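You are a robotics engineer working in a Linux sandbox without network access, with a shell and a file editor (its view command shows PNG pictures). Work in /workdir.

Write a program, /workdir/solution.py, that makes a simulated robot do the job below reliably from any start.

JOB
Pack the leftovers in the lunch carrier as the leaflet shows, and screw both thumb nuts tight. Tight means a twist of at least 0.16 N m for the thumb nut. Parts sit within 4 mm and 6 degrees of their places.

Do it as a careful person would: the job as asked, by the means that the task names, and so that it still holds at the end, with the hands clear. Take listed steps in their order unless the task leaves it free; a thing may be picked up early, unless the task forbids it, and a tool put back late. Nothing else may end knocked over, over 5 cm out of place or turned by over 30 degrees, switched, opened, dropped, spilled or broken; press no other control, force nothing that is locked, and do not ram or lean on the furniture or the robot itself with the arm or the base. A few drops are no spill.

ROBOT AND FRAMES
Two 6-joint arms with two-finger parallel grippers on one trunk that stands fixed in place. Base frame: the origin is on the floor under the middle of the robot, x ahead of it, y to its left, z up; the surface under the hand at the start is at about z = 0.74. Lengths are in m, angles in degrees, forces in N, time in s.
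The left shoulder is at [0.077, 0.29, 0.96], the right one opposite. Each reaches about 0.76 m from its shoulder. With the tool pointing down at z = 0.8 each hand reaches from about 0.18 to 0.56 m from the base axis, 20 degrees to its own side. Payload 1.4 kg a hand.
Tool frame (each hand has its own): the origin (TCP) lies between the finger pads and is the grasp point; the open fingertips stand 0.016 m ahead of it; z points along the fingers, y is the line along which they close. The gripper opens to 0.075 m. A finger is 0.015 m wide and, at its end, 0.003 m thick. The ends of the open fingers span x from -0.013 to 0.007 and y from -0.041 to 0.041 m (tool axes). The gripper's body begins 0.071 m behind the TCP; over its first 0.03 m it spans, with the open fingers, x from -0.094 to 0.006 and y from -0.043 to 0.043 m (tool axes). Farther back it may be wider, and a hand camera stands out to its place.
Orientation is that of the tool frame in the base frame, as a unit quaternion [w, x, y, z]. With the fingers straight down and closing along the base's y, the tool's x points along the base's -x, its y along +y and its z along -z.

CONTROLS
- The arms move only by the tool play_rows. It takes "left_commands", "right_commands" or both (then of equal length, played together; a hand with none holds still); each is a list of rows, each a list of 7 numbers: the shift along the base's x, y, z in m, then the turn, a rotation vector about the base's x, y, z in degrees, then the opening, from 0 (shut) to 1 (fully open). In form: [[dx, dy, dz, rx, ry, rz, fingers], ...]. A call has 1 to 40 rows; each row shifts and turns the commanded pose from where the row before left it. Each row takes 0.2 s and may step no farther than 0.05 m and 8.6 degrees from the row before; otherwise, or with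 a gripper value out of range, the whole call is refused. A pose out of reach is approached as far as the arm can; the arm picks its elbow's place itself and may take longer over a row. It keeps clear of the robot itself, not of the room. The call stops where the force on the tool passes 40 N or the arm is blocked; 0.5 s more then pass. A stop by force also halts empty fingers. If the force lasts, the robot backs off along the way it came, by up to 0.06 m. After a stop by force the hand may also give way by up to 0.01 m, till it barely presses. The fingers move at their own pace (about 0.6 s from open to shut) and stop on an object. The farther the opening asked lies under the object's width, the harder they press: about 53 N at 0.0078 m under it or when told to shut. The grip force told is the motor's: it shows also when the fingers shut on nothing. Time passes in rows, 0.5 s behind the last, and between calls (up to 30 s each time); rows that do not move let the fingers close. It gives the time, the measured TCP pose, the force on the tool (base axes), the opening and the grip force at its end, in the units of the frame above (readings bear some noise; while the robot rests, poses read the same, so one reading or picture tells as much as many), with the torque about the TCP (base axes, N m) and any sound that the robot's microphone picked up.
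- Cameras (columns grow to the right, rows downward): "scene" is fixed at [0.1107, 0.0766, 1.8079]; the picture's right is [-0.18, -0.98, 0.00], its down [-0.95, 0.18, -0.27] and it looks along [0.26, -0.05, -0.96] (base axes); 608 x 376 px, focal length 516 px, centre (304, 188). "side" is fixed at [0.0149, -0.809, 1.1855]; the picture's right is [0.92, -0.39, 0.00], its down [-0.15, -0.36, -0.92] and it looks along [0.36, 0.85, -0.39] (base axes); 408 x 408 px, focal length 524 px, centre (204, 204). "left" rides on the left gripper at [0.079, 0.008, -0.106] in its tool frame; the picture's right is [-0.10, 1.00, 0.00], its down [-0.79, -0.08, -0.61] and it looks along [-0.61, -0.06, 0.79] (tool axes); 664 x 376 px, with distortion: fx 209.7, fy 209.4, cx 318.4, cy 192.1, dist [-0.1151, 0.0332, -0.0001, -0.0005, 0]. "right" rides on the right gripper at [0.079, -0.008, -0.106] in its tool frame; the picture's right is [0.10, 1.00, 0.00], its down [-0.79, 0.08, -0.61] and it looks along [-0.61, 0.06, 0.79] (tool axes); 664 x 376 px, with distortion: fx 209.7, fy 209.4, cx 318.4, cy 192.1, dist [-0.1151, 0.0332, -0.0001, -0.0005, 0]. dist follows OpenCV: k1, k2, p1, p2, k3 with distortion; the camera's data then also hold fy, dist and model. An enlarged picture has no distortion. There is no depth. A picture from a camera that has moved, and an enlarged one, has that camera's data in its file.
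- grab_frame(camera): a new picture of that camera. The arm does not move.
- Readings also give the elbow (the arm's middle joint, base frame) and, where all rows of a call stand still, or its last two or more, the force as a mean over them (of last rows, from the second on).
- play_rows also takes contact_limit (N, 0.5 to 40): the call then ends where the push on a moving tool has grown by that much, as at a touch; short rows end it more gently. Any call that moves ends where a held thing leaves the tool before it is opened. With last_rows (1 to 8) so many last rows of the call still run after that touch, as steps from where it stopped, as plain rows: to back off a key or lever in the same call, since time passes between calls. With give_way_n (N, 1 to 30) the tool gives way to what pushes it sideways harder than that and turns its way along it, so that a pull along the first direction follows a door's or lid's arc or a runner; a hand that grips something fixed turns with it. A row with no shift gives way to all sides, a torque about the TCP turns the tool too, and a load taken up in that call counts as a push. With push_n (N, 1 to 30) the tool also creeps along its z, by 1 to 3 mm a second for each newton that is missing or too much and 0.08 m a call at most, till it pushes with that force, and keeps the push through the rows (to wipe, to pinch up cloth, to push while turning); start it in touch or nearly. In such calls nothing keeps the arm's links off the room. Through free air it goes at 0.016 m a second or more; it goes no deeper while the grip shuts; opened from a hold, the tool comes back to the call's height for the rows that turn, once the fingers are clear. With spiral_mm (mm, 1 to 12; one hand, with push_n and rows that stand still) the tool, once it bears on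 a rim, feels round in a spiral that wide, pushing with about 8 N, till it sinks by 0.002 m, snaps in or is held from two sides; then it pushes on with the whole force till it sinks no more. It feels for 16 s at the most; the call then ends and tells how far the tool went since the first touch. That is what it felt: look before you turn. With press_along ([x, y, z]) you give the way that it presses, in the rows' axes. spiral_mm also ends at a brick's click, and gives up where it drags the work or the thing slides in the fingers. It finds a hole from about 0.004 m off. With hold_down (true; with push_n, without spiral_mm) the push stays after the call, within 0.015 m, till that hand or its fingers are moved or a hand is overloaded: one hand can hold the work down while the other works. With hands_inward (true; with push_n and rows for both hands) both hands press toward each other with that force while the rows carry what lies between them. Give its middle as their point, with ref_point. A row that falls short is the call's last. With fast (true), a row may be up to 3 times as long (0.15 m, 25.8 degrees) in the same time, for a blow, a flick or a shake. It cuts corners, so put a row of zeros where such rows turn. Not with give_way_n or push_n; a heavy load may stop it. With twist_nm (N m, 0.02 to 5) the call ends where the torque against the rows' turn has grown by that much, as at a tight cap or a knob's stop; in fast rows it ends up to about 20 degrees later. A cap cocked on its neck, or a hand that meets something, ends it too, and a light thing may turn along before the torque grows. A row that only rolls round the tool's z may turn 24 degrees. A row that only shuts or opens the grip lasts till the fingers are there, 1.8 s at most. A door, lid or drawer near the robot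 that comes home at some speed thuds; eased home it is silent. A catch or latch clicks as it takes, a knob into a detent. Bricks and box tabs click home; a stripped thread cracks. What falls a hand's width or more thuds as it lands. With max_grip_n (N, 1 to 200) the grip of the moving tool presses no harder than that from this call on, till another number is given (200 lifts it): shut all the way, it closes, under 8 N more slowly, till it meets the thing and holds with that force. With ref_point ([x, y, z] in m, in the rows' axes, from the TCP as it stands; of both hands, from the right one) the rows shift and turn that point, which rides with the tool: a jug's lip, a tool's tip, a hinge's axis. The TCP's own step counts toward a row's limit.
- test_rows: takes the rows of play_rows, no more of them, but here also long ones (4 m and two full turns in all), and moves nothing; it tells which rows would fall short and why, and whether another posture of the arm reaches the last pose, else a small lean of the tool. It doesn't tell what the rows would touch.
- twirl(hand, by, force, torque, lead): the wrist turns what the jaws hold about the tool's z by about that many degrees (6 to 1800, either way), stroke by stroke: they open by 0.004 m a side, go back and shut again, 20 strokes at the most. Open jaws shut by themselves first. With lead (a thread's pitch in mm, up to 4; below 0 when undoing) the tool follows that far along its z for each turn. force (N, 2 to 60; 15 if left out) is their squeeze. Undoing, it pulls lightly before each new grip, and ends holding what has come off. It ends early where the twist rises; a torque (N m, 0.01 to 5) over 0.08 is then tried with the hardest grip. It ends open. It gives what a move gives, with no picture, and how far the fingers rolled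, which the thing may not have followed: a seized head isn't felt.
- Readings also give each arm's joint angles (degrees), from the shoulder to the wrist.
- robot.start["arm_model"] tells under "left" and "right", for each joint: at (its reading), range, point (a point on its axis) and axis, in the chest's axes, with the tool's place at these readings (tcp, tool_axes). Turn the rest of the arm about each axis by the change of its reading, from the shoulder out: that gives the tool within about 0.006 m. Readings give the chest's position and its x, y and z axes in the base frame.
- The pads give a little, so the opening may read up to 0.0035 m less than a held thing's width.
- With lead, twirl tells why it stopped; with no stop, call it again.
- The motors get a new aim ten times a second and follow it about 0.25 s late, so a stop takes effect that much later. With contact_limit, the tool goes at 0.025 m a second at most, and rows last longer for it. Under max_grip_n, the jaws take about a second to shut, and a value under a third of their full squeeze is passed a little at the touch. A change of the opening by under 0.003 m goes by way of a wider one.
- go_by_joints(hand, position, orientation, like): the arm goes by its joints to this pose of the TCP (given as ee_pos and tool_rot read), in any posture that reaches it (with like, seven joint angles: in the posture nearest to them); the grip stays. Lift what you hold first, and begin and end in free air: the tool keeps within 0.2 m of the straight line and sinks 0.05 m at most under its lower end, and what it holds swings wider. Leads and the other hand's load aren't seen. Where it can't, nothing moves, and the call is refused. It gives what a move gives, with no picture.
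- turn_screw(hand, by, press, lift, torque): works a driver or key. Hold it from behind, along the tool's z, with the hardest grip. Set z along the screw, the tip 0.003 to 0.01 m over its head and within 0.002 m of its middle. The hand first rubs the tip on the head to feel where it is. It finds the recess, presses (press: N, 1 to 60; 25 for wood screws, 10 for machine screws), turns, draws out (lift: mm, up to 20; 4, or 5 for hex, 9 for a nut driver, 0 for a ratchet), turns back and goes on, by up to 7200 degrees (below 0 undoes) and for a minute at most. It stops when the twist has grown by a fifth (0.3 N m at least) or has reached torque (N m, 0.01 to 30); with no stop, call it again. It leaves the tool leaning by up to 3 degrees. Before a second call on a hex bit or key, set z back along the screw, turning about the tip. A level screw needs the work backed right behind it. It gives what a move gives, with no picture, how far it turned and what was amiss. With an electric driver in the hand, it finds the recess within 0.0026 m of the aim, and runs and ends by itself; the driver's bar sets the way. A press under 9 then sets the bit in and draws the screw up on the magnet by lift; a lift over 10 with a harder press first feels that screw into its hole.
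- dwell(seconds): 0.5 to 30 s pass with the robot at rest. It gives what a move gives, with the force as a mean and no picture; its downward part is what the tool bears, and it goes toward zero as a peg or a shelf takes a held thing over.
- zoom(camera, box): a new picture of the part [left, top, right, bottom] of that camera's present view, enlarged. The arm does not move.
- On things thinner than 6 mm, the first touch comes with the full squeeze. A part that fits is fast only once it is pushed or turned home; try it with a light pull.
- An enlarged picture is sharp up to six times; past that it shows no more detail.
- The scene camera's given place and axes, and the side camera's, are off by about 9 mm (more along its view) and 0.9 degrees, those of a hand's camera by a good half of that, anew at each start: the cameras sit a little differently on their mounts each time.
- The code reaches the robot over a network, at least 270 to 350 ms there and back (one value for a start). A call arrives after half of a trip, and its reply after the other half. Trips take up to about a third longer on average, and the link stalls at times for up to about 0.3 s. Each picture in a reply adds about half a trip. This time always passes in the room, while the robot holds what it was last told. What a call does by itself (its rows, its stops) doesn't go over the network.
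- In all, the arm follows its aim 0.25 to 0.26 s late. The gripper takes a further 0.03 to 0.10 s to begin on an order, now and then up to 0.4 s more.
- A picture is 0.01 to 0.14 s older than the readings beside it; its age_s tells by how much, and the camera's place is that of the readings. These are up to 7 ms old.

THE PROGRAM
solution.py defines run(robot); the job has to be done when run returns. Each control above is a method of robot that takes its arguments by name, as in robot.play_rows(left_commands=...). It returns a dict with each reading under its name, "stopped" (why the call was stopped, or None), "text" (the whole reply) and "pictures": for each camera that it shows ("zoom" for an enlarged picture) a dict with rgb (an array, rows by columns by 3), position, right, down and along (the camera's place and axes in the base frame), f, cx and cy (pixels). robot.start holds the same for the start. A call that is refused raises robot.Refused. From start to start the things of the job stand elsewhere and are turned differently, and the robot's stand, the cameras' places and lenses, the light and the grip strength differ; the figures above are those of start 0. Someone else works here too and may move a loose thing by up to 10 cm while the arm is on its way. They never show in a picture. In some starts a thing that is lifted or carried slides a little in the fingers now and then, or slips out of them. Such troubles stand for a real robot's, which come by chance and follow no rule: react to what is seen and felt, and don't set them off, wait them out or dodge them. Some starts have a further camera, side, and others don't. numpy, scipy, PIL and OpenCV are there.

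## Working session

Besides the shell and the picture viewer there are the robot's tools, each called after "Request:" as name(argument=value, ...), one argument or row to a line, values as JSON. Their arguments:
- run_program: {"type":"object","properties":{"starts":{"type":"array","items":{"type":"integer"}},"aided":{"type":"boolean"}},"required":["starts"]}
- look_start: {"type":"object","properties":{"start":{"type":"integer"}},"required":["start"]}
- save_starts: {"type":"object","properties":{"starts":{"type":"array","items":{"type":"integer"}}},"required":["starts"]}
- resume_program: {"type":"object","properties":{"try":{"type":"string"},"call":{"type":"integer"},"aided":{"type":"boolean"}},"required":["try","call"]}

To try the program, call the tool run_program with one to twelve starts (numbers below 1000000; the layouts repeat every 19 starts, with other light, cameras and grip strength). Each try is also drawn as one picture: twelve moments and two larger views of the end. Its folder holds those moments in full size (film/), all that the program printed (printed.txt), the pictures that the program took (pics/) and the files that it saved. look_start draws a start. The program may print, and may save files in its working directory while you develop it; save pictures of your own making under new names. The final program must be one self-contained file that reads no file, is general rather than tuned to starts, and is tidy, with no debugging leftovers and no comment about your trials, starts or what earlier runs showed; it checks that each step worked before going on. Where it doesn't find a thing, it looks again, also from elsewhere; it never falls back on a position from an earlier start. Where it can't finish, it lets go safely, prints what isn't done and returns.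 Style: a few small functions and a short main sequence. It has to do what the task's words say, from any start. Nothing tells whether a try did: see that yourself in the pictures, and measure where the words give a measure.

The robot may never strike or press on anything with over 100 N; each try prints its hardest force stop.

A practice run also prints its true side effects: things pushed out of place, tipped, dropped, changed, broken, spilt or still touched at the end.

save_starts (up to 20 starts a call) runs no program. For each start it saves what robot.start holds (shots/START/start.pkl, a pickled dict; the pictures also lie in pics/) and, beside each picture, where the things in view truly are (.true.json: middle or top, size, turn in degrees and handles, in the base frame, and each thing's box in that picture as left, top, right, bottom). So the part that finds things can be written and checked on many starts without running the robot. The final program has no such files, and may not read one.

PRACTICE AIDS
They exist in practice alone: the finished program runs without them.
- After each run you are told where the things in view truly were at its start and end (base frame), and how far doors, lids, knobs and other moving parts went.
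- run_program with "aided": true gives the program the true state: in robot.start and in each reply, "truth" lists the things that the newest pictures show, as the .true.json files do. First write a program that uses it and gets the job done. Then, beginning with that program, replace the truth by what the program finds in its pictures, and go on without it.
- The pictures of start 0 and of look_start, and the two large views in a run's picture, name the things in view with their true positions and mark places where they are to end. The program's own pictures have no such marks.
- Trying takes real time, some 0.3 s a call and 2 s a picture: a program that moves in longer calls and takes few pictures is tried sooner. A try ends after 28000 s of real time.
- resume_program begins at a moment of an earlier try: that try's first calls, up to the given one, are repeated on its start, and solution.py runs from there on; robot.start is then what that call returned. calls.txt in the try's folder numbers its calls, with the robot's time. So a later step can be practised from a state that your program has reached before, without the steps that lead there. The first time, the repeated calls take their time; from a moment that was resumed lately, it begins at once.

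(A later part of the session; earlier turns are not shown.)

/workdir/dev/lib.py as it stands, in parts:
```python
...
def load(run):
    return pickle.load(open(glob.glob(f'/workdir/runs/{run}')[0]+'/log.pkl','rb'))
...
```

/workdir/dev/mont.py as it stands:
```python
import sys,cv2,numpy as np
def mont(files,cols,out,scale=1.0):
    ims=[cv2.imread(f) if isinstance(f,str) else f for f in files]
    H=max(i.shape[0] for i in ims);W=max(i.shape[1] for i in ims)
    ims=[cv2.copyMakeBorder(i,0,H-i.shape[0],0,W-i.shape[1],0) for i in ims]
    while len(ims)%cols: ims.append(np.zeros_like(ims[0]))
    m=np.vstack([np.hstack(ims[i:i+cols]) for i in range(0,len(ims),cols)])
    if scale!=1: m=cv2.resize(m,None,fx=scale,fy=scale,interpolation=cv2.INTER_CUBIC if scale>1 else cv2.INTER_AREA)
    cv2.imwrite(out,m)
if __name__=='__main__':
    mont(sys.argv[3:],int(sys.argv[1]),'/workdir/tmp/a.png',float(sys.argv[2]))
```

```bash
cd /workdir/dev; cat > moved.py <<'E'
from lib import *
import numpy as np
# lists table things whose true place changed while no hand was shut on them
for run in sys.argv[1:]:
    L=load(run); last={}; tcp={}; hist=[]
    for i,(n,k,r) in enumerate(L['calls']):
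        for h in('left','right'):
            if h+'_ee_pos' in r: tcp[h]=np.array(r[h+'_ee_pos']); t=r['time_s']
        hist.append(dict(tcp))
        now={}
        for x in r.get('truth',[]): now.setdefault(x['name'],[]).append(x)
        for name,xs in now.items():
            known=last.setdefault(name,[])
            for x in xs:
                c=np.array(x['centre']); cap=2 if name in('inner lid','thumb nut','window log') else 1
                d=[np.linalg.norm(c-p[0]) for p in known]
                if not known or (min(d)>.012 and len(known)<cap): known.append([c,i]); continue
                j=int(np.argmin(d))
                if d[j]>.012 and x['foot_top_z'][0]<.742 and known[j][0][2]-c[2]<.003 and min(np.linalg.norm(c-p) for p in tcp.values())>.03:
                    print(run,'call',known[j][1],'->',i,'t',t,name,known[j][0][:2],'->',c[:2],'hand dist',[round(min(np.linalg.norm(known[j][0]-p) for p in hh.values()),2) for hh in hist[max(known[j][1],i-6):i+1]])
                known[j]=[c,i]
E
python3 moved.py 012_start{0,2,4,10,12,17} 011_start10 008_start{1,2,3,10,11,12,13,15} 2>&1 | cut -c1-220
```

```text
012_start0 call 33 -> 34 t 98.6 thumb nut [0.312 0.056] -> [0.315 0.007] hand dist [np.float64(0.01), np.float64(0.01)]
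012_start0 call 34 -> 35 t 100.5 thumb nut [0.312 0.056] -> [0.315 0.007] hand dist [np.float64(0.01), np.float64(0.05)]
012_start0 call 35 -> 35 t 100.5 thumb nut [0.315 0.007] -> [0.312 0.056] hand dist [np.float64(0.07)]
012_start0 call 35 -> 36 t 100.5 thumb nut [0.312 0.056] -> [0.315 0.007] hand dist [np.float64(0.05), np.float64(0.05)]
012_start0 call 36 -> 36 t 100.5 thumb nut [0.315 0.007] -> [0.312 0.056] hand dist [np.float64(0.07)]
012_start0 call 36 -> 37 t 103.5 thumb nut [0.312 0.056] -> [0.315 0.007] hand dist [np.float64(0.05), np.float64(0.2)]
012_start0 call 37 -> 37 t 103.5 thumb nut [0.315 0.007] -> [0.312 0.056] hand dist [np.float64(0.21)]
012_start0 call 37 -> 38 t 108.0 thumb nut [0.312 0.056] -> [0.315 0.007] hand dist [np.float64(0.2), np.float64(0.26)]
012_start0 call 38 -> 38 t 108.0 thumb nut [0.315 0.007] -> [0.312 0.056] hand dist [np.float64(0.26)]
012_start0 call 38 -> 39 t 111.5 thumb nut [0.312 0.056] -> [0.315 0.007] hand dist [np.float64(0.26), np.float64(0.22)]
012_start0 call 39 -> 39 t 111.5 thumb nut [0.315 0.007] -> [0.312 0.056] hand dist [np.float64(0.22)]
012_start0 call 39 -> 40 t 111.5 thumb nut [0.312 0.056] -> [0.315 0.007] hand dist [np.float64(0.22), np.float64(0.22)]
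012_start0 call 40 -> 40 t 111.5 thumb nut [0.315 0.007] -> [0.312 0.056] hand dist [np.float64(0.22)]
012_start0 call 40 -> 41 t 115.7 thumb nut [0.312 0.056] -> [0.315 0.007] hand dist [np.float64(0.22), np.float64(0.21)]
012_start0 call 41 -> 41 t 115.7 thumb nut [0.315 0.007] -> [0.312 0.056] hand dist [np.float64(0.21)]
012_start0 call 41 -> 42 t 119.0 thumb nut [0.312 0.056] -> [0.315 0.007] hand dist [np.float64(0.21), np.float64(0.2)]
012_start0 call 42 -> 42 t 119.0 thumb nut [0.315 0.007] -> [0.312 0.056] hand dist [np.float64(0.21)]
012_start0 call 42 -> 43 t 119.0 thumb nut [0.312 0.056] -> [0.315 0.007] hand dist [np.float64(0.2), np.float64(0.2)]
012_start0 call 43 -> 43 t 119.0 thumb nut [0.315 0.007] -> [0.312 0.056] hand dist [np.float64(0.21)]
012_start0 call 43 -> 44 t 123.5 thumb nut [0.312 0.056] -> [0.315 0.007] hand dist [np.float64(0.2), np.float64(0.19)]
012_start0 call 44 -> 44 t 123.5 thumb nut [0.315 0.007] -> [0.312 0.056] hand dist [np.float64(0.19)]
012_start0 call 44 -> 45 t 125.2 thumb nut [0.312 0.056] -> [0.315 0.007] hand dist [np.float64(0.19), np.float64(0.19)]
012_start0 call 45 -> 45 t 125.2 thumb nut [0.315 0.007] -> [0.312 0.056] hand dist [np.float64(0.19)]
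012_start0 call 45 -> 46 t 128.3 thumb nut [0.312 0.056] -> [0.315 0.007] hand dist [np.float64(0.19), np.float64(0.2)]
012_start0 call 46 -> 46 t 128.3 thumb nut [0.315 0.007] -> [0.312 0.056] hand dist [np.float64(0.21)]
012_start0 call 46 -> 47 t 128.3 thumb nut [0.312 0.056] -> [0.315 0.007] hand dist [np.float64(0.2), np.float64(0.2)]
012_start0 call 47 -> 47 t 128.3 thumb nut [0.315 0.007] -> [0.312 0.056] hand dist [np.float64(0.21)]
012_start0 call 47 -> 48 t 130.8 thumb nut [0.312 0.056] -> [0.315 0.007] hand dist [np.float64(0.2), np.float64(0.22)]
012_start0 call 48 -> 48 t 130.8 thumb nut [0.315 0.007] -> [0.312 0.056] hand dist [np.float64(0.22)]
012_start0 call 48 -> 49 t 133.3 thumb nut [0.312 0.056] -> [0.315 0.007] hand dist [np.float64(0.22), np.float64(0.19)]
012_start0 call 49 -> 49 t 133.3 thumb nut [0.315 0.007] -> [0.312 0.056] hand dist [np.float64(0.2)]
012_start0 call 49 -> 50 t 137.6 thumb nut [0.312 0.056] -> [0.315 0.007] hand dist [np.float64(0.19), np.float64(0.17)]
012_start0 call 50 -> 50 t 137.6 thumb nut [0.315 0.007] -> [0.312 0.056] hand dist [np.float64(0.17)]
012_start0 call 50 -> 51 t 137.6 thumb nut [0.312 0.056] -> [0.315 0.007] hand dist [np.float64(0.17), np.float64(0.17)]
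012_start0 call 51 -> 51 t 137.6 thumb nut [0.315 0.007] -> [0.312 0.056] hand dist [np.float64(0.17)]
012_start0 call 51 -> 52 t 143.9 thumb nut [0.312 0.056] -> [0.315 0.007] hand dist [np.float64(0.17), np.float64(0.15)]
012_start0 call 52 -> 52 t 143.9 thumb nut [0.315 0.007] -> [0.312 0.056] hand dist [np.float64(0.16)]
012_start0 call 52 -> 53 t 145.4 thumb nut [0.312 0.056] -> [0.315 0.007] hand dist [np.float64(0.15), np.float64(0.15)]
012_start0 call 53 -> 53 t 145.4 thumb nut [0.315 0.007] -> [0.312 0.056] hand dist [np.float64(0.16)]
012_start0 call 53 -> 54 t 147.3 thumb nut [0.312 0.056] -> [0.315 0.007] hand dist [np.float64(0.15), np.float64(0.19)]
012_start0 call 54 -> 54 t 147.3 thumb nut [0.315 0.007] -> [0.312 0.056] hand dist [np.float64(0.19)]
012_start0 call 54 -> 55 t 147.3 thumb nut [0.312 0.056] -> [0.315 0.007] hand dist [np.float64(0.19), np.float64(0.19)]
012_start0 call 55 -> 55 t 147.3 thumb nut [0.315 0.007] -> [0.312 0.056] hand dist [np.float64(0.19)]
012_start0 call 55 -> 56 t 150.4 thumb nut [0.312 0.056] -> [0.315 0.007] hand dist [np.float64(0.19), np.float64(0.23)]
012_start0 call 56 -> 56 t 150.4 thumb nut [0.315 0.007] -> [0.312 0.056] hand dist [np.float64(0.24)]
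012_start0 call 56 -> 57 t 154.2 thumb nut [0.312 0.056] -> [0.315 0.007] hand dist [np.float64(0.23), np.float64(0.36)]
012_start0 call 57 -> 57 t 154.2 thumb nut [0.315 0.007] -> [0.312 0.056] hand dist [np.float64(0.4)]
012_start0 call 57 -> 58 t 158.2 thumb nut [0.312 0.056] -> [0.315 0.007] hand dist [np.float64(0.36), np.float64(0.31)]
012_start0 call 58 -> 58 t 158.2 thumb nut [0.315 0.007] -> [0.312 0.056] hand dist [np.float64(0.35)]
012_start0 call 58 -> 59 t 158.2 thumb nut [0.312 0.056] -> [0.315 0.007] hand dist [np.float64(0.31), np.float64(0.31)]
012_start0 call 59 -> 59 t 158.2 thumb nut [0.315 0.007] -> [0.312 0.056] hand dist [np.float64(0.35)]
012_start0 call 59 -> 60 t 162.2 thumb nut [0.312 0.056] -> [0.315 0.007] hand dist [np.float64(0.31), np.float64(0.31)]
012_start0 call 60 -> 60 t 162.2 thumb nut [0.315 0.007] -> [0.312 0.056] hand dist [np.float64(0.35)]
012_start0 call 60 -> 61 t 165.5 thumb nut [0.312 0.056] -> [0.315 0.007] hand dist [np.float64(0.31), np.float64(0.31)]
012_start0 call 61 -> 61 t 165.5 thumb nut [0.315 0.007] -> [0.312 0.056] hand dist [np.float64(0.35)]
012_start0 call 61 -> 62 t 168.8 thumb nut [0.312 0.056] -> [0.315 0.007] hand dist [np.float64(0.31), np.float64(0.31)]
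012_start0 call 62 -> 62 t 168.8 thumb nut [0.315 0.007] -> [0.312 0.056] hand dist [np.float64(0.35)]
012_start0 call 62 -> 63 t 168.8 thumb nut [0.312 0.056] -> [0.315 0.007] hand dist [np.float64(0.31), np.float64(0.31)]
012_start0 call 63 -> 63 t 168.8 thumb nut [0.315 0.007] -> [0.312 0.056] hand dist [np.float64(0.35)]
012_start0 call 63 -> 64 t 173.7 thumb nut [0.312 0.056] -> [0.315 0.007] hand dist [np.float64(0.31), np.float64(0.3)]
012_start0 call 64 -> 64 t 173.7 thumb nut [0.315 0.007] -> [0.312 0.056] hand dist [np.float64(0.35)]
012_start0 call 64 -> 65 t 175.2 thumb nut [0.312 0.056] -> [0.315 0.007] hand dist [np.float64(0.3), np.float64(0.3)]
012_start0 call 65 -> 65 t 175.2 thumb nut [0.315 0.007] -> [0.312 0.056] hand dist [np.float64(0.35)]
012_start0 call 65 -> 66 t 177.0 thumb nut [0.312 0.056] -> [0.315 0.007] hand dist [np.float64(0.3), np.float64(0.31)]
012_start0 call 66 -> 66 t 177.0 thumb nut [0.315 0.007] -> [0.312 0.056] hand dist [np.float64(0.35)]
012_start0 call 66 -> 67 t 177.0 thumb nut [0.312 0.056] -> [0.315 0.007] hand dist [np.float64(0.31), np.float64(0.31)]
012_start0 call 67 -> 67 t 177.0 thumb nut [0.315 0.007] -> [0.312 0.056] hand dist [np.float64(0.35)]
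012_start0 call 67 -> 68 t 180.0 thumb nut [0.312 0.056] -> [0.315 0.007] hand dist [np.float64(0.31), np.float64(0.37)]
012_start0 call 68 -> 68 t 180.0 thumb nut [0.315 0.007] -> [0.312 0.056] hand dist [np.float64(0.41)]
012_start0 call 68 -> 69 t 186.9 thumb nut [0.312 0.056] -> [0.315 0.007] hand dist [np.float64(0.37), np.float64(0.24)]
012_start0 call 69 -> 69 t 186.9 thumb nut [0.315 0.007] -> [0.312 0.056] hand dist [np.float64(0.23)]
012_start0 call 69 -> 70 t 190.2 thumb nut [0.312 0.056] -> [0.315 0.007] hand dist [np.float64(0.24), np.float64(0.23)]
012_start0 call 70 -> 70 t 190.2 thumb nut [0.315 0.007] -> [0.312 0.056] hand dist [np.float64(0.23)]
012_start0 call 70 -> 71 t 193.4 thumb nut [0.312 0.056] -> [0.315 0.007] hand dist [np.float64(0.23), np.float64(0.23)]
012_start0 call 71 -> 71 t 193.4 thumb nut [0.315 0.007] -> [0.312 0.056] hand dist [np.float64(0.22)]
012_start0 call 71 -> 72 t 193.4 thumb nut [0.312 0.056] -> [0.315 0.007] hand dist [np.float64(0.23), np.float64(0.23)]
012_start0 call 72 -> 72 t 193.4 thumb nut [0.315 0.007] -> [0.312 0.056] hand dist [np.float64(0.22)]
012_start0 call 72 -> 73 t 197.5 thumb nut [0.312 0.056] -> [0.315 0.007] hand dist [np.float64(0.23), np.float64(0.23)]
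012_start0 call 73 -> 73 t 197.5 thumb nut [0.315 0.007] -> [0.312 0.056] hand dist [np.float64(0.22)]
012_start0 call 73 -> 74 t 200.8 thumb nut [0.312 0.056] -> [0.315 0.007] hand dist [np.float64(0.23), np.float64(0.23)]
012_start0 call 74 -> 74 t 200.8 thumb nut [0.315 0.007] -> [0.312 0.056] hand dist [np.float64(0.22)]
012_start0 call 74 -> 75 t 200.8 thumb nut [0.312 0.056] -> [0.315 0.007] hand dist [np.float64(0.23), np.float64(0.23)]
012_start0 call 75 -> 75 t 200.8 thumb nut [0.315 0.007] -> [0.312 0.056] hand dist [np.float64(0.22)]
012_start0 call 75 -> 76 t 205.2 thumb nut [0.312 0.056] -> [0.315 0.007] hand dist [np.float64(0.23), np.float64(0.19)]
012_start0 call 76 -> 76 t 205.2 thumb nut [0.315 0.007] -> [0.312 0.056] hand dist [np.float64(0.19)]
012_start0 call 76 -> 77 t 208.5 thumb nut [0.312 0.056] -> [0.315 0.007] hand dist [np.float64(0.19), np.float64(0.19)]
012_start0 call 77 -> 77 t 208.5 thumb nut [0.315 0.007] -> [0.312 0.056] hand dist [np.float64(0.19)]
012_start0 call 77 -> 78 t 208.5 thumb nut [0.312 0.056] -> [0.315 0.007] hand dist [np.float64(0.19), np.float64(0.19)]
012_start0 call 78 -> 78 t 208.5 thumb nut [0.315 0.007] -> [0.312 0.056] hand dist [np.float64(0.19)]
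012_start0 call 78 -> 79 t 212.5 thumb nut [0.312 0.056] -> [0.315 0.007] hand dist [np.float64(0.19), np.float64(0.19)]
012_start0 call 79 -> 79 t 212.5 thumb nut [0.315 0.007] -> [0.312 0.056] hand dist [np.float64(0.19)]
012_start0 call 79 -> 80 t 215.8 thumb nut [0.312 0.056] -> [0.315 0.007] hand dist [np.float64(0.19), np.float64(0.19)]
012_start0 call 80 -> 80 t 215.8 thumb nut [0.315 0.007] -> [0.312 0.056] hand dist [np.float64(0.19)]
012_start0 call 80 -> 81 t 219.1 thumb nut [0.312 0.056] -> [0.315 0.007] hand dist [np.float64(0.19), np.float64(0.19)]
012_start0 call 81 -> 81 t 219.1 thumb nut [0.315 0.007] -> [0.312 0.056] hand dist [np.float64(0.19)]
012_start0 call 81 -> 82 t 219.1 thumb nut [0.312 0.056] -> [0.315 0.007] hand dist [np.float64(0.19), np.float64(0.19)]
012_start0 call 82 -> 82 t 219.1 thumb nut [0.315 0.007] -> [0.312 0.056] hand dist [np.float64(0.19)]
012_start0 call 82 -> 83 t 223.2 thumb nut [0.312 0.056] -> [0.315 0.007] hand dist [np.float64(0.19), np.float64(0.19)]
012_start0 call 83 -> 83 t 223.2 thumb nut [0.315 0.007] -> [0.312 0.056] hand dist [np.float64(0.19)]
012_start0 call 83 -> 84 t 223.2 thumb nut [0.312 0.056] -> [0.315 0.007] hand dist [np.float64(0.19), np.float64(0.19)]
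012_start0 call 84 -> 84 t 223.2 thumb nut [0.315 0.007] -> [0.312 0.056] hand dist [np.float64(0.19)]
012_start0 call 84 -> 85 t 228.0 thumb nut [0.312 0.056] -> [0.315 0.007] hand dist [np.float64(0.19), np.float64(0.17)]
012_start0 call 85 -> 85 t 228.0 thumb nut [0.315 0.007] -> [0.312 0.056] hand dist [np.float64(0.17)]
012_start0 call 85 -> 86 t 228.0 thumb nut [0.312 0.056] -> [0.315 0.007] hand dist [np.float64(0.17), np.float64(0.17)]
012_start0 call 86 -> 86 t 228.0 thumb nut [0.315 0.007] -> [0.312 0.056] hand dist [np.float64(0.17)]
012_start0 call 86 -> 87 t 234.3 thumb nut [0.312 0.056] -> [0.315 0.007] hand dist [np.float64(0.17), np.float64(0.12)]
012_start0 call 87 -> 87 t 234.3 thumb nut [0.315 0.007] -> [0.312 0.056] hand dist [np.float64(0.11)]
012_start0 call 87 -> 88 t 234.3 thumb nut [0.312 0.056] -> [0.315 0.007] hand dist [np.float64(0.12), np.float64(0.12)]
012_start0 call 88 -> 88 t 234.3 thumb nut [0.315 0.007] -> [0.312 0.056] hand dist [np.float64(0.11)]
012_start0 call 88 -> 89 t 240.4 thumb nut [0.312 0.056] -> [0.315 0.007] hand dist [np.float64(0.12), np.float64(0.09)]
012_start0 call 89 -> 89 t 240.4 thumb nut [0.315 0.007] -> [0.312 0.056] hand dist [np.float64(0.07)]
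012_start0 call 89 -> 90 t 240.4 thumb nut [0.312 0.056] -> [0.315 0.007] hand dist [np.float64(0.09), np.float64(0.09)]
012_start0 call 90 -> 90 t 240.4 thumb nut [0.315 0.007] -> [0.312 0.056] hand dist [np.float64(0.07)]
012_start0 call 90 -> 91 t 245.0 thumb nut [0.312 0.056] -> [0.315 0.007] hand dist [np.float64(0.09), np.float64(0.09)]
012_start0 call 91 -> 91 t 245.0 thumb nut [0.315 0.007] -> [0.312 0.056] hand dist [np.float64(0.07)]
012_start0 call 91 -> 92 t 247.3 thumb nut [0.312 0.056] -> [0.315 0.007] hand dist [np.float64(0.09), np.float64(0.09)]
012_start0 call 92 -> 92 t 247.3 thumb nut [0.315 0.007] -> [0.312 0.056] hand dist [np.float64(0.07)]
012_start0 call 92 -> 93 t 249.3 thumb nut [0.312 0.056] -> [0.315 0.007] hand dist [np.float64(0.09), np.float64(0.11)]
012_start0 call 93 -> 93 t 249.3 thumb nut [0.315 0.007] -> [0.312 0.056] hand dist [np.float64(0.1)]
012_start0 call 93 -> 94 t 249.3 thumb nut [0.312 0.056] -> [0.315 0.007] hand dist [np.float64(0.11), np.float64(0.11)]
012_start0 call 94 -> 94 t 249.3 thumb nut [0.315 0.007] -> [0.312 0.056] hand dist [np.float64(0.1)]
012_start0 call 94 -> 95 t 258.4 thumb nut [0.312 0.056] -> [0.315 0.007] hand dist [np.float64(0.11), np.float64(0.21)]
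012_start0 call 95 -> 95 t 258.4 thumb nut [0.315 0.007] -> [0.312 0.056] hand dist [np.float64(0.21)]
012_start0 call 95 -> 96 t 265.4 thumb nut [0.312 0.056] -> [0.315 0.007] hand dist [np.float64(0.21), np.float64(0.54)]
012_start0 call 96 -> 96 t 265.4 thumb nut [0.315 0.007] -> [0.312 0.056] hand dist [np.float64(0.59)]
012_start0 call 96 -> 97 t 269.0 thumb nut [0.312 0.056] -> [0.315 0.007] hand dist [np.float64(0.54), np.float64(0.47)]
012_start0 call 97 -> 97 t 269.0 thumb nut [0.315 0.007] -> [0.312 0.056] hand dist [np.float64(0.43)]
012_start0 call 97 -> 98 t 273.3 inner lid [ 0.435 -0.341] -> [ 0.368 -0.391] hand dist [np.float64(0.22), np.float64(0.07)]
012_start0 call 97 -> 98 t 273.3 thumb nut [0.312 0.056] -> [0.315 0.007] hand dist [np.float64(0.47), np.float64(0.42)]
012_start0 call 98 -> 98 t 273.3 thumb nut [0.315 0.007] -> [0.312 0.056] hand dist [np.float64(0.37)]
012_start0 call 98 -> 99 t 273.3 thumb nut [0.312 0.056] -> [0.315 0.007] hand dist [np.float64(0.42), np.float64(0.42)]
012_start0 call 99 -> 99 t 273.3 thumb nut [0.315 0.007] -> [0.312 0.056] hand dist [np.float64(0.37)]
012_start2 call 151 -> 152 t 424.8 broccoli tier [0.389 0.2  ] -> [0.468 0.2  ] hand dist [np.float64(0.2), np.float64(0.08)]
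012_start4 call 33 -> 33 t 100.9 thumb nut [0.311 0.089] -> [0.313 0.032] hand dist [np.float64(0.01)]
< truncated lines 136-425 >
...np.float64(0.19), np.float64(0.19)]
012_start4 call 179 -> 179 t 485.4 thumb nut [0.311 0.089] -> [0.313 0.032] hand dist [np.float64(0.14)]
012_start4 call 179 -> 180 t 489.4 thumb nut [0.313 0.032] -> [0.311 0.089] hand dist [np.float64(0.19), np.float64(0.18)]
012_start4 call 180 -> 180 t 489.4 thumb nut [0.311 0.089] -> [0.313 0.032] hand dist [np.float64(0.13)]
012_start4 call 180 -> 181 t 492.6 thumb nut [0.313 0.032] -> [0.311 0.089] hand dist [np.float64(0.18), np.float64(0.18)]
012_start4 call 181 -> 181 t 492.6 thumb nut [0.311 0.089] -> [0.313 0.032] hand dist [np.float64(0.13)]
012_start4 call 181 -> 182 t 492.6 thumb nut [0.313 0.032] -> [0.311 0.089] hand dist [np.float64(0.18), np.float64(0.18)]
012_start4 call 182 -> 182 t 492.6 thumb nut [0.311 0.089] -> [0.313 0.032] hand dist [np.float64(0.13)]
012_start4 call 182 -> 183 t 497.3 thumb nut [0.313 0.032] -> [0.311 0.089] hand dist [np.float64(0.18), np.float64(0.17)]
012_start4 call 183 -> 183 t 497.3 thumb nut [0.311 0.089] -> [0.313 0.032] hand dist [np.float64(0.12)]
012_start4 call 183 -> 184 t 498.7 thumb nut [0.313 0.032] -> [0.311 0.089] hand dist [np.float64(0.17), np.float64(0.17)]
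012_start4 call 184 -> 184 t 498.7 thumb nut [0.311 0.089] -> [0.313 0.032] hand dist [np.float64(0.12)]
012_start4 call 184 -> 185 t 500.6 thumb nut [0.313 0.032] -> [0.311 0.089] hand dist [np.float64(0.17), np.float64(0.18)]
012_start4 call 185 -> 185 t 500.6 thumb nut [0.311 0.089] -> [0.313 0.032] hand dist [np.float64(0.13)]
012_start4 call 185 -> 186 t 500.6 thumb nut [0.313 0.032] -> [0.311 0.089] hand dist [np.float64(0.18), np.float64(0.18)]
012_start4 call 186 -> 186 t 500.6 thumb nut [0.311 0.089] -> [0.313 0.032] hand dist [np.float64(0.13)]
012_start4 call 186 -> 187 t 503.4 thumb nut [0.313 0.032] -> [0.311 0.089] hand dist [np.float64(0.18), np.float64(0.27)]
012_start4 call 187 -> 187 t 503.4 thumb nut [0.311 0.089] -> [0.313 0.032] hand dist [np.float64(0.24)]
012_start4 call 187 -> 188 t 505.8 thumb nut [0.313 0.032] -> [0.311 0.089] hand dist [np.float64(0.27), np.float64(0.23)]
012_start4 call 188 -> 188 t 505.8 thumb nut [0.311 0.089] -> [0.313 0.032] hand dist [np.float64(0.25)]
012_start4 call 188 -> 189 t 509.1 thumb nut [0.313 0.032] -> [0.311 0.089] hand dist [np.float64(0.23), np.float64(0.23)]
012_start4 call 189 -> 189 t 509.1 thumb nut [0.311 0.089] -> [0.313 0.032] hand dist [np.float64(0.24)]
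012_start4 call 189 -> 190 t 512.5 thumb nut [0.313 0.032] -> [0.311 0.089] hand dist [np.float64(0.23), np.float64(0.23)]
012_start4 call 190 -> 190 t 512.5 thumb nut [0.311 0.089] -> [0.313 0.032] hand dist [np.float64(0.24)]
012_start4 call 190 -> 191 t 512.5 thumb nut [0.313 0.032] -> [0.311 0.089] hand dist [np.float64(0.23), np.float64(0.23)]
012_start4 call 191 -> 191 t 512.5 thumb nut [0.311 0.089] -> [0.313 0.032] hand dist [np.float64(0.24)]
012_start4 call 191 -> 192 t 516.9 thumb nut [0.313 0.032] -> [0.311 0.089] hand dist [np.float64(0.23), np.float64(0.19)]
012_start4 call 192 -> 192 t 516.9 thumb nut [0.311 0.089] -> [0.313 0.032] hand dist [np.float64(0.21)]
012_start4 call 192 -> 193 t 516.9 thumb nut [0.313 0.032] -> [0.311 0.089] hand dist [np.float64(0.19), np.float64(0.19)]
012_start4 call 193 -> 193 t 516.9 thumb nut [0.311 0.089] -> [0.313 0.032] hand dist [np.float64(0.21)]
012_start4 call 193 -> 194 t 520.9 thumb nut [0.313 0.032] -> [0.311 0.089] hand dist [np.float64(0.19), np.float64(0.19)]
012_start4 call 194 -> 194 t 520.9 thumb nut [0.311 0.089] -> [0.313 0.032] hand dist [np.float64(0.21)]
012_start4 call 194 -> 195 t 524.2 thumb nut [0.313 0.032] -> [0.311 0.089] hand dist [np.float64(0.19), np.float64(0.19)]
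012_start4 call 195 -> 195 t 524.2 thumb nut [0.311 0.089] -> [0.313 0.032] hand dist [np.float64(0.21)]
012_start4 call 195 -> 196 t 524.2 thumb nut [0.313 0.032] -> [0.311 0.089] hand dist [np.float64(0.19), np.float64(0.19)]
012_start4 call 196 -> 196 t 524.2 thumb nut [0.311 0.089] -> [0.313 0.032] hand dist [np.float64(0.21)]
012_start4 call 196 -> 197 t 528.2 thumb nut [0.313 0.032] -> [0.311 0.089] hand dist [np.float64(0.19), np.float64(0.19)]
012_start4 call 197 -> 197 t 528.2 thumb nut [0.311 0.089] -> [0.313 0.032] hand dist [np.float64(0.21)]
012_start4 call 197 -> 198 t 531.6 thumb nut [0.313 0.032] -> [0.311 0.089] hand dist [np.float64(0.19), np.float64(0.19)]
012_start4 call 198 -> 198 t 531.6 thumb nut [0.311 0.089] -> [0.313 0.032] hand dist [np.float64(0.21)]
012_start4 call 198 -> 199 t 531.6 thumb nut [0.313 0.032] -> [0.311 0.089] hand dist [np.float64(0.19), np.float64(0.19)]
012_start4 call 199 -> 199 t 531.6 thumb nut [0.311 0.089] -> [0.313 0.032] hand dist [np.float64(0.21)]
012_start4 call 199 -> 200 t 536.5 thumb nut [0.313 0.032] -> [0.311 0.089] hand dist [np.float64(0.19), np.float64(0.17)]
012_start4 call 200 -> 200 t 536.5 thumb nut [0.311 0.089] -> [0.313 0.032] hand dist [np.float64(0.19)]
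012_start4 call 200 -> 201 t 536.5 thumb nut [0.313 0.032] -> [0.311 0.089] hand dist [np.float64(0.17), np.float64(0.17)]
012_start4 call 201 -> 201 t 536.5 thumb nut [0.311 0.089] -> [0.313 0.032] hand dist [np.float64(0.19)]
012_start4 call 201 -> 202 t 541.1 thumb nut [0.313 0.032] -> [0.311 0.089] hand dist [np.float64(0.17), np.float64(0.15)]
012_start4 call 202 -> 202 t 541.1 thumb nut [0.311 0.089] -> [0.313 0.032] hand dist [np.float64(0.18)]
012_start4 call 202 -> 203 t 541.1 thumb nut [0.313 0.032] -> [0.311 0.089] hand dist [np.float64(0.15), np.float64(0.15)]
012_start4 call 203 -> 203 t 541.1 thumb nut [0.311 0.089] -> [0.313 0.032] hand dist [np.float64(0.18)]
012_start4 call 203 -> 204 t 545.7 thumb nut [0.313 0.032] -> [0.311 0.089] hand dist [np.float64(0.15), np.float64(0.15)]
012_start4 call 204 -> 204 t 545.7 thumb nut [0.311 0.089] -> [0.313 0.032] hand dist [np.float64(0.17)]
012_start4 call 204 -> 205 t 547.2 thumb nut [0.313 0.032] -> [0.311 0.089] hand dist [np.float64(0.15), np.float64(0.15)]
012_start4 call 205 -> 205 t 547.2 thumb nut [0.311 0.089] -> [0.313 0.032] hand dist [np.float64(0.17)]
012_start4 call 205 -> 206 t 549.0 thumb nut [0.313 0.032] -> [0.311 0.089] hand dist [np.float64(0.15), np.float64(0.18)]
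012_start4 call 206 -> 206 t 549.0 thumb nut [0.311 0.089] -> [0.313 0.032] hand dist [np.float64(0.2)]
012_start4 call 206 -> 207 t 549.0 thumb nut [0.313 0.032] -> [0.311 0.089] hand dist [np.float64(0.18), np.float64(0.18)]
012_start4 call 207 -> 207 t 549.0 thumb nut [0.311 0.089] -> [0.313 0.032] hand dist [np.float64(0.2)]
012_start4 call 207 -> 208 t 551.4 thumb nut [0.313 0.032] -> [0.311 0.089] hand dist [np.float64(0.18), np.float64(0.21)]
012_start4 call 208 -> 208 t 551.4 thumb nut [0.311 0.089] -> [0.313 0.032] hand dist [np.float64(0.23)]
012_start4 call 208 -> 209 t 558.7 thumb nut [0.313 0.032] -> [0.311 0.089] hand dist [np.float64(0.21), np.float64(0.57)]
012_start4 call 209 -> 209 t 558.7 thumb nut [0.311 0.089] -> [0.313 0.032] hand dist [np.float64(0.52)]
012_start4 call 209 -> 210 t 564.6 thumb nut [0.313 0.032] -> [0.311 0.089] hand dist [np.float64(0.57), np.float64(0.33)]
012_start4 call 210 -> 210 t 564.6 thumb nut [0.311 0.089] -> [0.313 0.032] hand dist [np.float64(0.37)]
012_start4 call 210 -> 211 t 568.8 thumb nut [0.313 0.032] -> [0.311 0.089] hand dist [np.float64(0.33), np.float64(0.27)]
012_start4 call 211 -> 211 t 568.8 thumb nut [0.311 0.089] -> [0.313 0.032] hand dist [np.float64(0.32)]
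012_start4 call 211 -> 212 t 568.8 thumb nut [0.313 0.032] -> [0.311 0.089] hand dist [np.float64(0.27), np.float64(0.27)]
012_start4 call 212 -> 212 t 568.8 thumb nut [0.311 0.089] -> [0.313 0.032] hand dist [np.float64(0.32)]
012_start4 call 212 -> 213 t 572.7 thumb nut [0.313 0.032] -> [0.311 0.089] hand dist [np.float64(0.27), np.float64(0.27)]
012_start4 call 213 -> 213 t 572.7 thumb nut [0.311 0.089] -> [0.313 0.032] hand dist [np.float64(0.32)]
012_start4 call 213 -> 214 t 572.7 thumb nut [0.313 0.032] -> [0.311 0.089] hand dist [np.float64(0.27), np.float64(0.27)]
012_start4 call 214 -> 214 t 572.7 thumb nut [0.311 0.089] -> [0.313 0.032] hand dist [np.float64(0.32)]
012_start4 call 214 -> 215 t 577.4 thumb nut [0.313 0.032] -> [0.311 0.089] hand dist [np.float64(0.27), np.float64(0.27)]
012_start4 call 215 -> 215 t 577.4 thumb nut [0.311 0.089] -> [0.313 0.032] hand dist [np.float64(0.31)]
012_start4 call 215 -> 216 t 578.9 thumb nut [0.313 0.032] -> [0.311 0.089] hand dist [np.float64(0.27), np.float64(0.27)]
012_start4 call 216 -> 216 t 578.9 thumb nut [0.311 0.089] -> [0.313 0.032] hand dist [np.float64(0.31)]
012_start4 call 216 -> 217 t 580.7 thumb nut [0.313 0.032] -> [0.311 0.089] hand dist [np.float64(0.27), np.float64(0.27)]
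012_start4 call 217 -> 217 t 580.7 thumb nut [0.311 0.089] -> [0.313 0.032] hand dist [np.float64(0.32)]
012_start4 call 217 -> 218 t 580.7 thumb nut [0.313 0.032] -> [0.311 0.089] hand dist [np.float64(0.27), np.float64(0.27)]
012_start4 call 218 -> 218 t 580.7 thumb nut [0.311 0.089] -> [0.313 0.032] hand dist [np.float64(0.32)]
012_start4 call 218 -> 219 t 583.6 thumb nut [0.313 0.032] -> [0.311 0.089] hand dist [np.float64(0.27), np.float64(0.32)]
012_start4 call 219 -> 219 t 583.6 thumb nut [0.311 0.089] -> [0.313 0.032] hand dist [np.float64(0.37)]
012_start4 call 219 -> 220 t 591.7 thumb nut [0.313 0.032] -> [0.311 0.089] hand dist [np.float64(0.32), np.float64(0.24)]
012_start4 call 220 -> 220 t 591.7 thumb nut [0.311 0.089] -> [0.313 0.032] hand dist [np.float64(0.25)]
012_start4 call 220 -> 221 t 595.0 thumb nut [0.313 0.032] -> [0.311 0.089] hand dist [np.float64(0.24), np.float64(0.23)]
012_start4 call 221 -> 221 t 595.0 thumb nut [0.311 0.089] -> [0.313 0.032] hand dist [np.float64(0.24)]
012_start4 call 221 -> 222 t 595.0 thumb nut [0.313 0.032] -> [0.311 0.089] hand dist [np.float64(0.23), np.float64(0.23)]
012_start4 call 222 -> 222 t 595.0 thumb nut [0.311 0.089] -> [0.313 0.032] hand dist [np.float64(0.24)]
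012_start4 call 222 -> 223 t 599.0 thumb nut [0.313 0.032] -> [0.311 0.089] hand dist [np.float64(0.23), np.float64(0.22)]
012_start4 call 223 -> 223 t 599.0 thumb nut [0.311 0.089] -> [0.313 0.032] hand dist [np.float64(0.24)]
012_start4 call 223 -> 224 t 602.3 thumb nut [0.313 0.032] -> [0.311 0.089] hand dist [np.float64(0.22), np.float64(0.22)]
012_start4 call 224 -> 224 t 602.3 thumb nut [0.311 0.089] -> [0.313 0.032] hand dist [np.float64(0.24)]
012_start4 call 224 -> 225 t 605.6 thumb nut [0.313 0.032] -> [0.311 0.089] hand dist [np.float64(0.22), np.float64(0.22)]
012_start4 call 225 -> 225 t 605.6 thumb nut [0.311 0.089] -> [0.313 0.032] hand dist [np.float64(0.24)]
012_start4 call 225 -> 226 t 609.1 thumb nut [0.313 0.032] -> [0.311 0.089] hand dist [np.float64(0.22), np.float64(0.22)]
012_start4 call 226 -> 226 t 609.1 thumb nut [0.311 0.089] -> [0.313 0.032] hand dist [np.float64(0.24)]
012_start4 call 226 -> 227 t 609.1 thumb nut [0.313 0.032] -> [0.311 0.089] hand dist [np.float64(0.22), np.float64(0.22)]
012_start4 call 227 -> 227 t 609.1 thumb nut [0.311 0.089] -> [0.313 0.032] hand dist [np.float64(0.24)]
012_start4 call 227 -> 228 t 613.8 thumb nut [0.313 0.032] -> [0.311 0.089] hand dist [np.float64(0.22), np.float64(0.2)]
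012_start4 call 228 -> 228 t 613.8 thumb nut [0.311 0.089] -> [0.313 0.032] hand dist [np.float64(0.22)]
012_start4 call 228 -> 229 t 613.8 thumb nut [0.313 0.032] -> [0.311 0.089] hand dist [np.float64(0.2), np.float64(0.2)]
012_start4 call 229 -> 229 t 613.8 thumb nut [0.311 0.089] -> [0.313 0.032] hand dist [np.float64(0.22)]
012_start4 call 229 -> 230 t 617.8 thumb nut [0.313 0.032] -> [0.311 0.089] hand dist [np.float64(0.2), np.float64(0.2)]
012_start4 call 230 -> 230 t 617.8 thumb nut [0.311 0.089] -> [0.313 0.032] hand dist [np.float64(0.22)]
012_start4 call 230 -> 231 t 617.8 thumb nut [0.313 0.032] -> [0.311 0.089] hand dist [np.float64(0.2), np.float64(0.2)]
012_start4 call 231 -> 231 t 617.8 thumb nut [0.311 0.089] -> [0.313 0.032] hand dist [np.float64(0.22)]
012_start4 call 231 -> 232 t 622.2 thumb nut [0.313 0.032] -> [0.311 0.089] hand dist [np.float64(0.2), np.float64(0.2)]
012_start4 call 232 -> 232 t 622.2 thumb nut [0.311 0.089] -> [0.313 0.032] hand dist [np.float64(0.22)]
012_start4 call 232 -> 233 t 623.7 thumb nut [0.313 0.032] -> [0.311 0.089] hand dist [np.float64(0.2), np.float64(0.2)]
012_start4 call 233 -> 233 t 623.7 thumb nut [0.311 0.089] -> [0.313 0.032] hand dist [np.float64(0.22)]
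012_start4 call 233 -> 234 t 625.5 thumb nut [0.313 0.032] -> [0.311 0.089] hand dist [np.float64(0.2), np.float64(0.25)]
012_start4 call 234 -> 234 t 625.5 thumb nut [0.311 0.089] -> [0.313 0.032] hand dist [np.float64(0.26)]
012_start4 call 234 -> 235 t 625.5 thumb nut [0.313 0.032] -> [0.311 0.089] hand dist [np.float64(0.25), np.float64(0.25)]
012_start4 call 235 -> 235 t 625.5 thumb nut [0.311 0.089] -> [0.313 0.032] hand dist [np.float64(0.26)]
012_start4 call 235 -> 236 t 633.4 thumb nut [0.313 0.032] -> [0.311 0.089] hand dist [np.float64(0.25), np.float64(0.57)]
012_start4 call 236 -> 236 t 633.4 thumb nut [0.311 0.089] -> [0.313 0.032] hand dist [np.float64(0.51)]
012_start4 call 236 -> 237 t 639.3 thumb nut [0.313 0.032] -> [0.311 0.089] hand dist [np.float64(0.57), np.float64(0.22)]
012_start4 call 237 -> 237 t 639.3 thumb nut [0.311 0.089] -> [0.313 0.032] hand dist [np.float64(0.21)]
012_start4 call 237 -> 238 t 643.6 thumb nut [0.313 0.032] -> [0.311 0.089] hand dist [np.float64(0.22), np.float64(0.08)]
012_start4 call 238 -> 238 t 643.6 thumb nut [0.311 0.089] -> [0.313 0.032] hand dist [np.float64(0.06)]
012_start4 call 238 -> 239 t 643.6 thumb nut [0.313 0.032] -> [0.311 0.089] hand dist [np.float64(0.08), np.float64(0.08)]
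012_start4 call 239 -> 239 t 643.6 thumb nut [0.311 0.089] -> [0.313 0.032] hand dist [np.float64(0.06)]
012_start4 call 239 -> 240 t 647.5 thumb nut [0.313 0.032] -> [0.311 0.089] hand dist [np.float64(0.08), np.float64(0.07)]
012_start4 call 240 -> 240 t 647.5 thumb nut [0.311 0.089] -> [0.313 0.032] hand dist [np.float64(0.04)]
012_start4 call 240 -> 241 t 650.8 thumb nut [0.313 0.032] -> [0.311 0.089] hand dist [np.float64(0.07), np.float64(0.06)]
012_start4 call 241 -> 241 t 650.8 thumb nut [0.311 0.089] -> [0.313 0.032] hand dist [np.float64(0.04)]
012_start4 call 241 -> 242 t 650.8 thumb nut [0.313 0.032] -> [0.311 0.089] hand dist [np.float64(0.06), np.float64(0.06)]
012_start4 call 242 -> 242 t 650.8 thumb nut [0.311 0.089] -> [0.313 0.032] hand dist [np.float64(0.04)]
012_start4 call 243 -> 243 t 655.4 thumb nut [0.311 0.089] -> [0.313 0.032] hand dist [np.float64(0.01)]
012_start4 call 244 -> 244 t 656.9 thumb nut [0.311 0.089] -> [0.313 0.032] hand dist [np.float64(0.01)]
012_start10 call 140 -> 141 t 389.3 inner lid [ 0.364 -0.353] -> [ 0.424 -0.401] hand dist [np.float64(0.21), np.float64(0.06)]
012_start12 call 72 -> 73 t 209.4 inner lid [ 0.372 -0.285] -> [ 0.343 -0.338] hand dist [np.float64(0.21), np.float64(0.06)]
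```

```bash
cd /workdir/dev; rm moved.py; python3 - <<'E'
from lib import *
L=load('014_start17')
last=None
for i,(n,k,r) in enumerate(L['calls']):
    if i<60 or n!='play_rows' or i%2: continue
    c=[t for t in r['truth'] if t['name']=='carrier cover'][0]; nut=max([t for t in r['truth'] if t['name']=='thumb nut'],key=lambda t:t['centre'][2])
    print(i,c['tilt'],c['foot_top_z'],nut['foot_top_z'][0],end=' | ')
r=L['calls'][-1][2]; print([(t['tilt'],t['foot_top_z']) for t in r['truth'] if t['name']=='carrier cover'],r['right_ft_torque'])
import cv2
im=cv2.imread('/workdir/runs/014_start17/film.png'); cv2.imwrite('/workdir/tmp/a.png',im[600:,640:])
E
```

```text
60 0 [0.884, 0.928] 0.891 | 64 0 [0.884, 0.928] 0.891 | 66 2 [0.884, 0.932] 0.892 | 68 0 [0.884, 0.928] 0.89 | 70 1 [0.884, 0.929] 0.891 | 72 0 [0.884, 0.928] 0.89 | 74 1 [0.884, 0.929] 0.89 | 76 0 [0.884, 0.928] 0.89 | 78 0 [0.884, 0.928] 0.89 | 80 0 [0.884, 0.928] 0.89 | 82 0 [0.884, 0.928] 0.889 | 84 0 [0.884, 0.928] 0.889 | 86 3 [0.883, 0.933] 0.889 | 88 1 [0.884, 0.93] 0.889 | 90 5 [0.882, 0.939] 0.889 | 92 3 [0.882, 0.935] 0.889 | [(9, [0.881, 0.946])] [-0.04, 0.06, -0.04]
```

View /workdir/tmp/a.png

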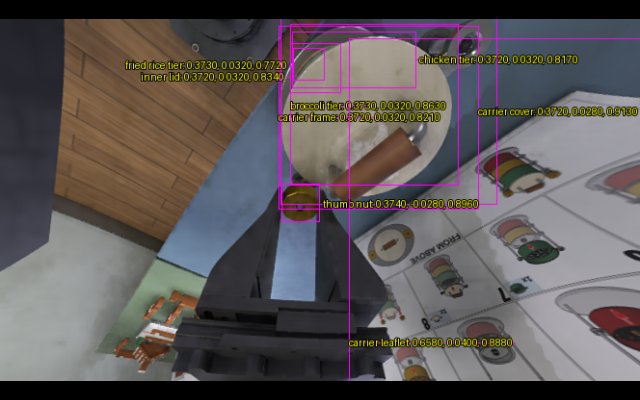

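```bash
cd /workdir/dev; cat > stats.py <<'E'
from lib import *
import numpy as np, collections
S=collections.defaultdict(list)
for run in sys.argv[1:]:
    L=load(run)
    for o in L['obs']:
        if o['cam']=='scene' or not o['match']: continue
        b=o['bodies'][0]; par=o['state']['local'][b][1] if b in o['state']['local'] else None
        zoom=L['calls'][o['call']][0]=='zoom'
        key=('carrier' if len(o['bodies'])>1 else str(o['kinds'][0]).split()[-1], 'multi' if len(o['bodies'])>1 else 'held' if str(par).endswith('tool') else 'packed' if par is not None else 'table' if zoom else 'wide')
        S[key].append(o['match'])
for k in sorted(S): v=np.sort(S[k]); print(k,len(v),'low',np.round(v[:5],2),'p10,50',np.round(np.percentile(v,[10,50]),2))
E
python3 stats.py 012_start{0,2,4,10,12,17}; cd ..; grep -hE "released" runs/012_start*/notes.txt | awk '{printf "%s,%s,%s r%s,%s,%s | ", $5,$6,$7,$9,$10,$11}'; echo; grep -hA2 "^pack lid" runs/012_start*/notes.txt | grep lifted | awk '{printf "%s ",$NF}'; echo; grep -h "lifted" runs/012_start*/notes.txt | awk '{printf "%s,%s,%s r%s,%s,%s | ", $5,$6,$7,$9,$10,$11}'
```

```text
('None', 'table') 24 low [0.67 0.69 0.74 0.76 0.77] p10,50 [0.74 0.83]
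('carrier', 'multi') 78 low [0.66 0.66 0.66 0.68 0.68] p10,50 [0.69 0.74]
('cover', 'held') 10 low [0.72 0.72 0.73 0.74 0.75] p10,50 [0.72 0.75]
('cover', 'packed') 2 low [0.72 0.76] p10,50 [0.72 0.74]
('cover', 'table') 4 low [0.74 0.75 0.77 0.77] p10,50 [0.74 0.76]
('cover', 'wide') 24 low [0.53 0.53 0.54 0.56 0.58] p10,50 [0.55 0.63]
('frame', 'held') 12 low [0.72 0.74 0.77 0.77 0.77] p10,50 [0.74 0.78]
('frame', 'table') 55 low [0.61 0.67 0.68 0.68 0.69] p10,50 [0.69 0.74]
('frame', 'wide') 24 low [0.57 0.58 0.6  0.62 0.64] p10,50 [0.61 0.69]
('lid', 'held') 33 low [0.63 0.63 0.65 0.66 0.66] p10,50 [0.66 0.75]
('lid', 'packed') 7 low [0.72 0.74 0.75 0.81 0.82] p10,50 [0.73 0.81]
('lid', 'table') 17 low [0.01 0.06 0.07 0.76 0.8 ] p10,50 [0.06 0.82]
('lid', 'wide') 42 low [0.53 0.57 0.63 0.65 0.65] p10,50 [0.65 0.72]
('nut', 'held') 20 low [0.69 0.71 0.74 0.75 0.75] p10,50 [0.74 0.8 ]
('nut', 'packed') 12 low [0.27 0.29 0.34 0.35 0.35] p10,50 [0.3  0.38]
('nut', 'table') 15 low [0.78 0.8  0.82 0.83 0.83] p10,50 [0.81 0.83]
('nut', 'wide') 41 low [0.27 0.37 0.39 0.41 0.49] p10,50 [0.49 0.81]
('tier', 'held') 82 low [0.71 0.71 0.72 0.72 0.72] p10,50 [0.73 0.77]
('tier', 'packed') 12 low [0.67 0.7  0.7  0.71 0.72] p10,50 [0.7  0.74]
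('tier', 'table') 25 low [0.08 0.69 0.69 0.69 0.7 ] p10,50 [0.69 0.73]
('tier', 'wide') 63 low [0.47 0.52 0.54 0.57 0.59] p10,50 [0.63 0.72]
0.1,0.2,0.3 r-0.2,0.3,-0.0 | -2.5,-2.0,1.0 r0.2,-0.3,-2.4 | 1.7,-0.7,0.6 r0.1,-0.4,-0.1 | 2.1,0.9,0.7 r0.1,0.2,-2.8 | -0.3,-0.9,0.5 r0.7,0.2,-0.4 | -0.7,0.8,0.4 r-0.3,-0.2,-0.0 | -0.0,-0.0,-0.0 r-0.1,-0.3,-0.1 | 1.1,1.4,1.5 r-0.4,0.7,-2.9 | 1.3,-0.0,0.0 r-0.2,-0.7,0.7 | 0.4,-0.7,1.2 r0.4,-0.3,0.0 | 2.5,1.2,1.6 r-0.2,0.5,-2.2 | 0.6,-0.1,0.4 r0.7,0.3,-0.6 | 0.7,0.2,0.4 r-0.3,0.5,-0.0 | 0.9,-0.8,0.1 r-0.4,-0.7,-0.6 | -1.4,-1.5,0.6 r0.0,-0.1,-0.0 | -0.0,-1.2,-0.5 r-0.2,-0.6,-0.1 | -0.3,-0.1,-1.2 r0.3,-0.2,0.0 | -1.7,-1.9,1.2 r0.1,-0.3,-2.6 | 0.9,-0.1,1.2 r1.0,-0.1,-0.3 | 0.1,0.3,0.4 r0.1,0.1,-0.0 | 0.9,-0.3,1.1 r0.2,-0.1,-0.2 | -0.7,-1.6,0.2 r0.3,0.2,-0.0 | 0.1,0.0,-0.2 r-0.2,0.1,-0.0 | 2.2,2.1,0.8 r-0.2,0.3,-2.0 | 1.4,-1.5,1.4 r-0.6,0.1,0.1 | -0.0,-0.1,0.2 r-0.2,0.2,-0.0 | 0.9,0.6,0.0 r0.2,-0.4,-0.1 | -0.4,-0.8,-0.1 r0.0,-0.3,-0.0 | -0.2,-1.3,-0.4 r-0.5,0.3,-0.4 | 0.4,1.1,-0.8 r-0.3,0.3,-0.0 | 
16.5 16.4 16.5 16.2 16.5 16.3 16.4 
1.0,-1.1,-0.6 r-0.5,-0.4,0.1 | -1.0,0.1,0.5 r-0.0,0.5,0.3 | 3.1,-0.5,-1.1 r0.4,-1.9,-5.8 | 0.2,-3.7,1.7 r-0.2,-0.5,0.4 | 1.9,0.4,-0.2 r0.3,0.2,0.4 | 2.3,-0.6,0.1 r0.1,-0.3,-0.2 | -1.9,0.2,-0.3 r-0.5,0.1,-0.3 | 0.7,-0.6,0.5 r-0.4,-0.2,0.4 | 1.9,0.8,0.5 r0.5,-1.0,1.7 | 0.1,-0.3,1.5 r-0.8,0.4,-0.2 | 1.0,0.1,-0.2 r0.0,-0.4,0.4 | 1.5,-0.7,0.3 r-0.3,0.4,-0.8 | -0.8,0.9,-0.7 r-0.1,-0.0,0.1 | -1.2,0.4,0.4 r-0.3,-0.3,-2.0 | 0.5,-0.1,-0.9 r0.0,0.0,-0.0 | -1.7,-0.1,0.0 r-1.9,-0.1,-2.4 | -0.3,-0.1,0.5 r-0.1,-0.0,-0.1 | -2.0,-0.5,-1.0 r-0.4,-0.5,-0.0 | 0.2,-0.1,-1.5 r-0.2,0.6,-0.3 | -2.2,0.7,2.0 r0.5,0.9,1.6 | 0.6,-1.2,0.7 r-0.6,0.2,-1.8 | -0.5,0.2,-0.4 r-0.1,0.1,-0.3 | -0.9,0.3,-0.7 r-0.6,-0.4,-1.1 | -0.4,0.0,-0.8 r0.2,-0.1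,-0.3 | 0.0,-0.0,0.9 r-0.7,0.8,-0.1 | 1.3,1.7,-1.9 r0.2,-0.5,0.1 | -1.1,0.9,0.6 r0.7,-0.4,-2.6 | 1.4,-0.4,-0.4 r0.1,0.0,-0.1 | -2.2,-0.9,-1.2 r-1.2,0.1,0.7 | -0.2,0.1,-0.5 r-0.0,0.1,-0.3 | -2.4,-1.0,-0.7 r-1.5,0.4,-1.6 | -0.3,-0.0,-0.0 r0.0,0.1,-0.0 | -0.2,0.1,-1.3 r0.5,0.5,0.0 | 
```

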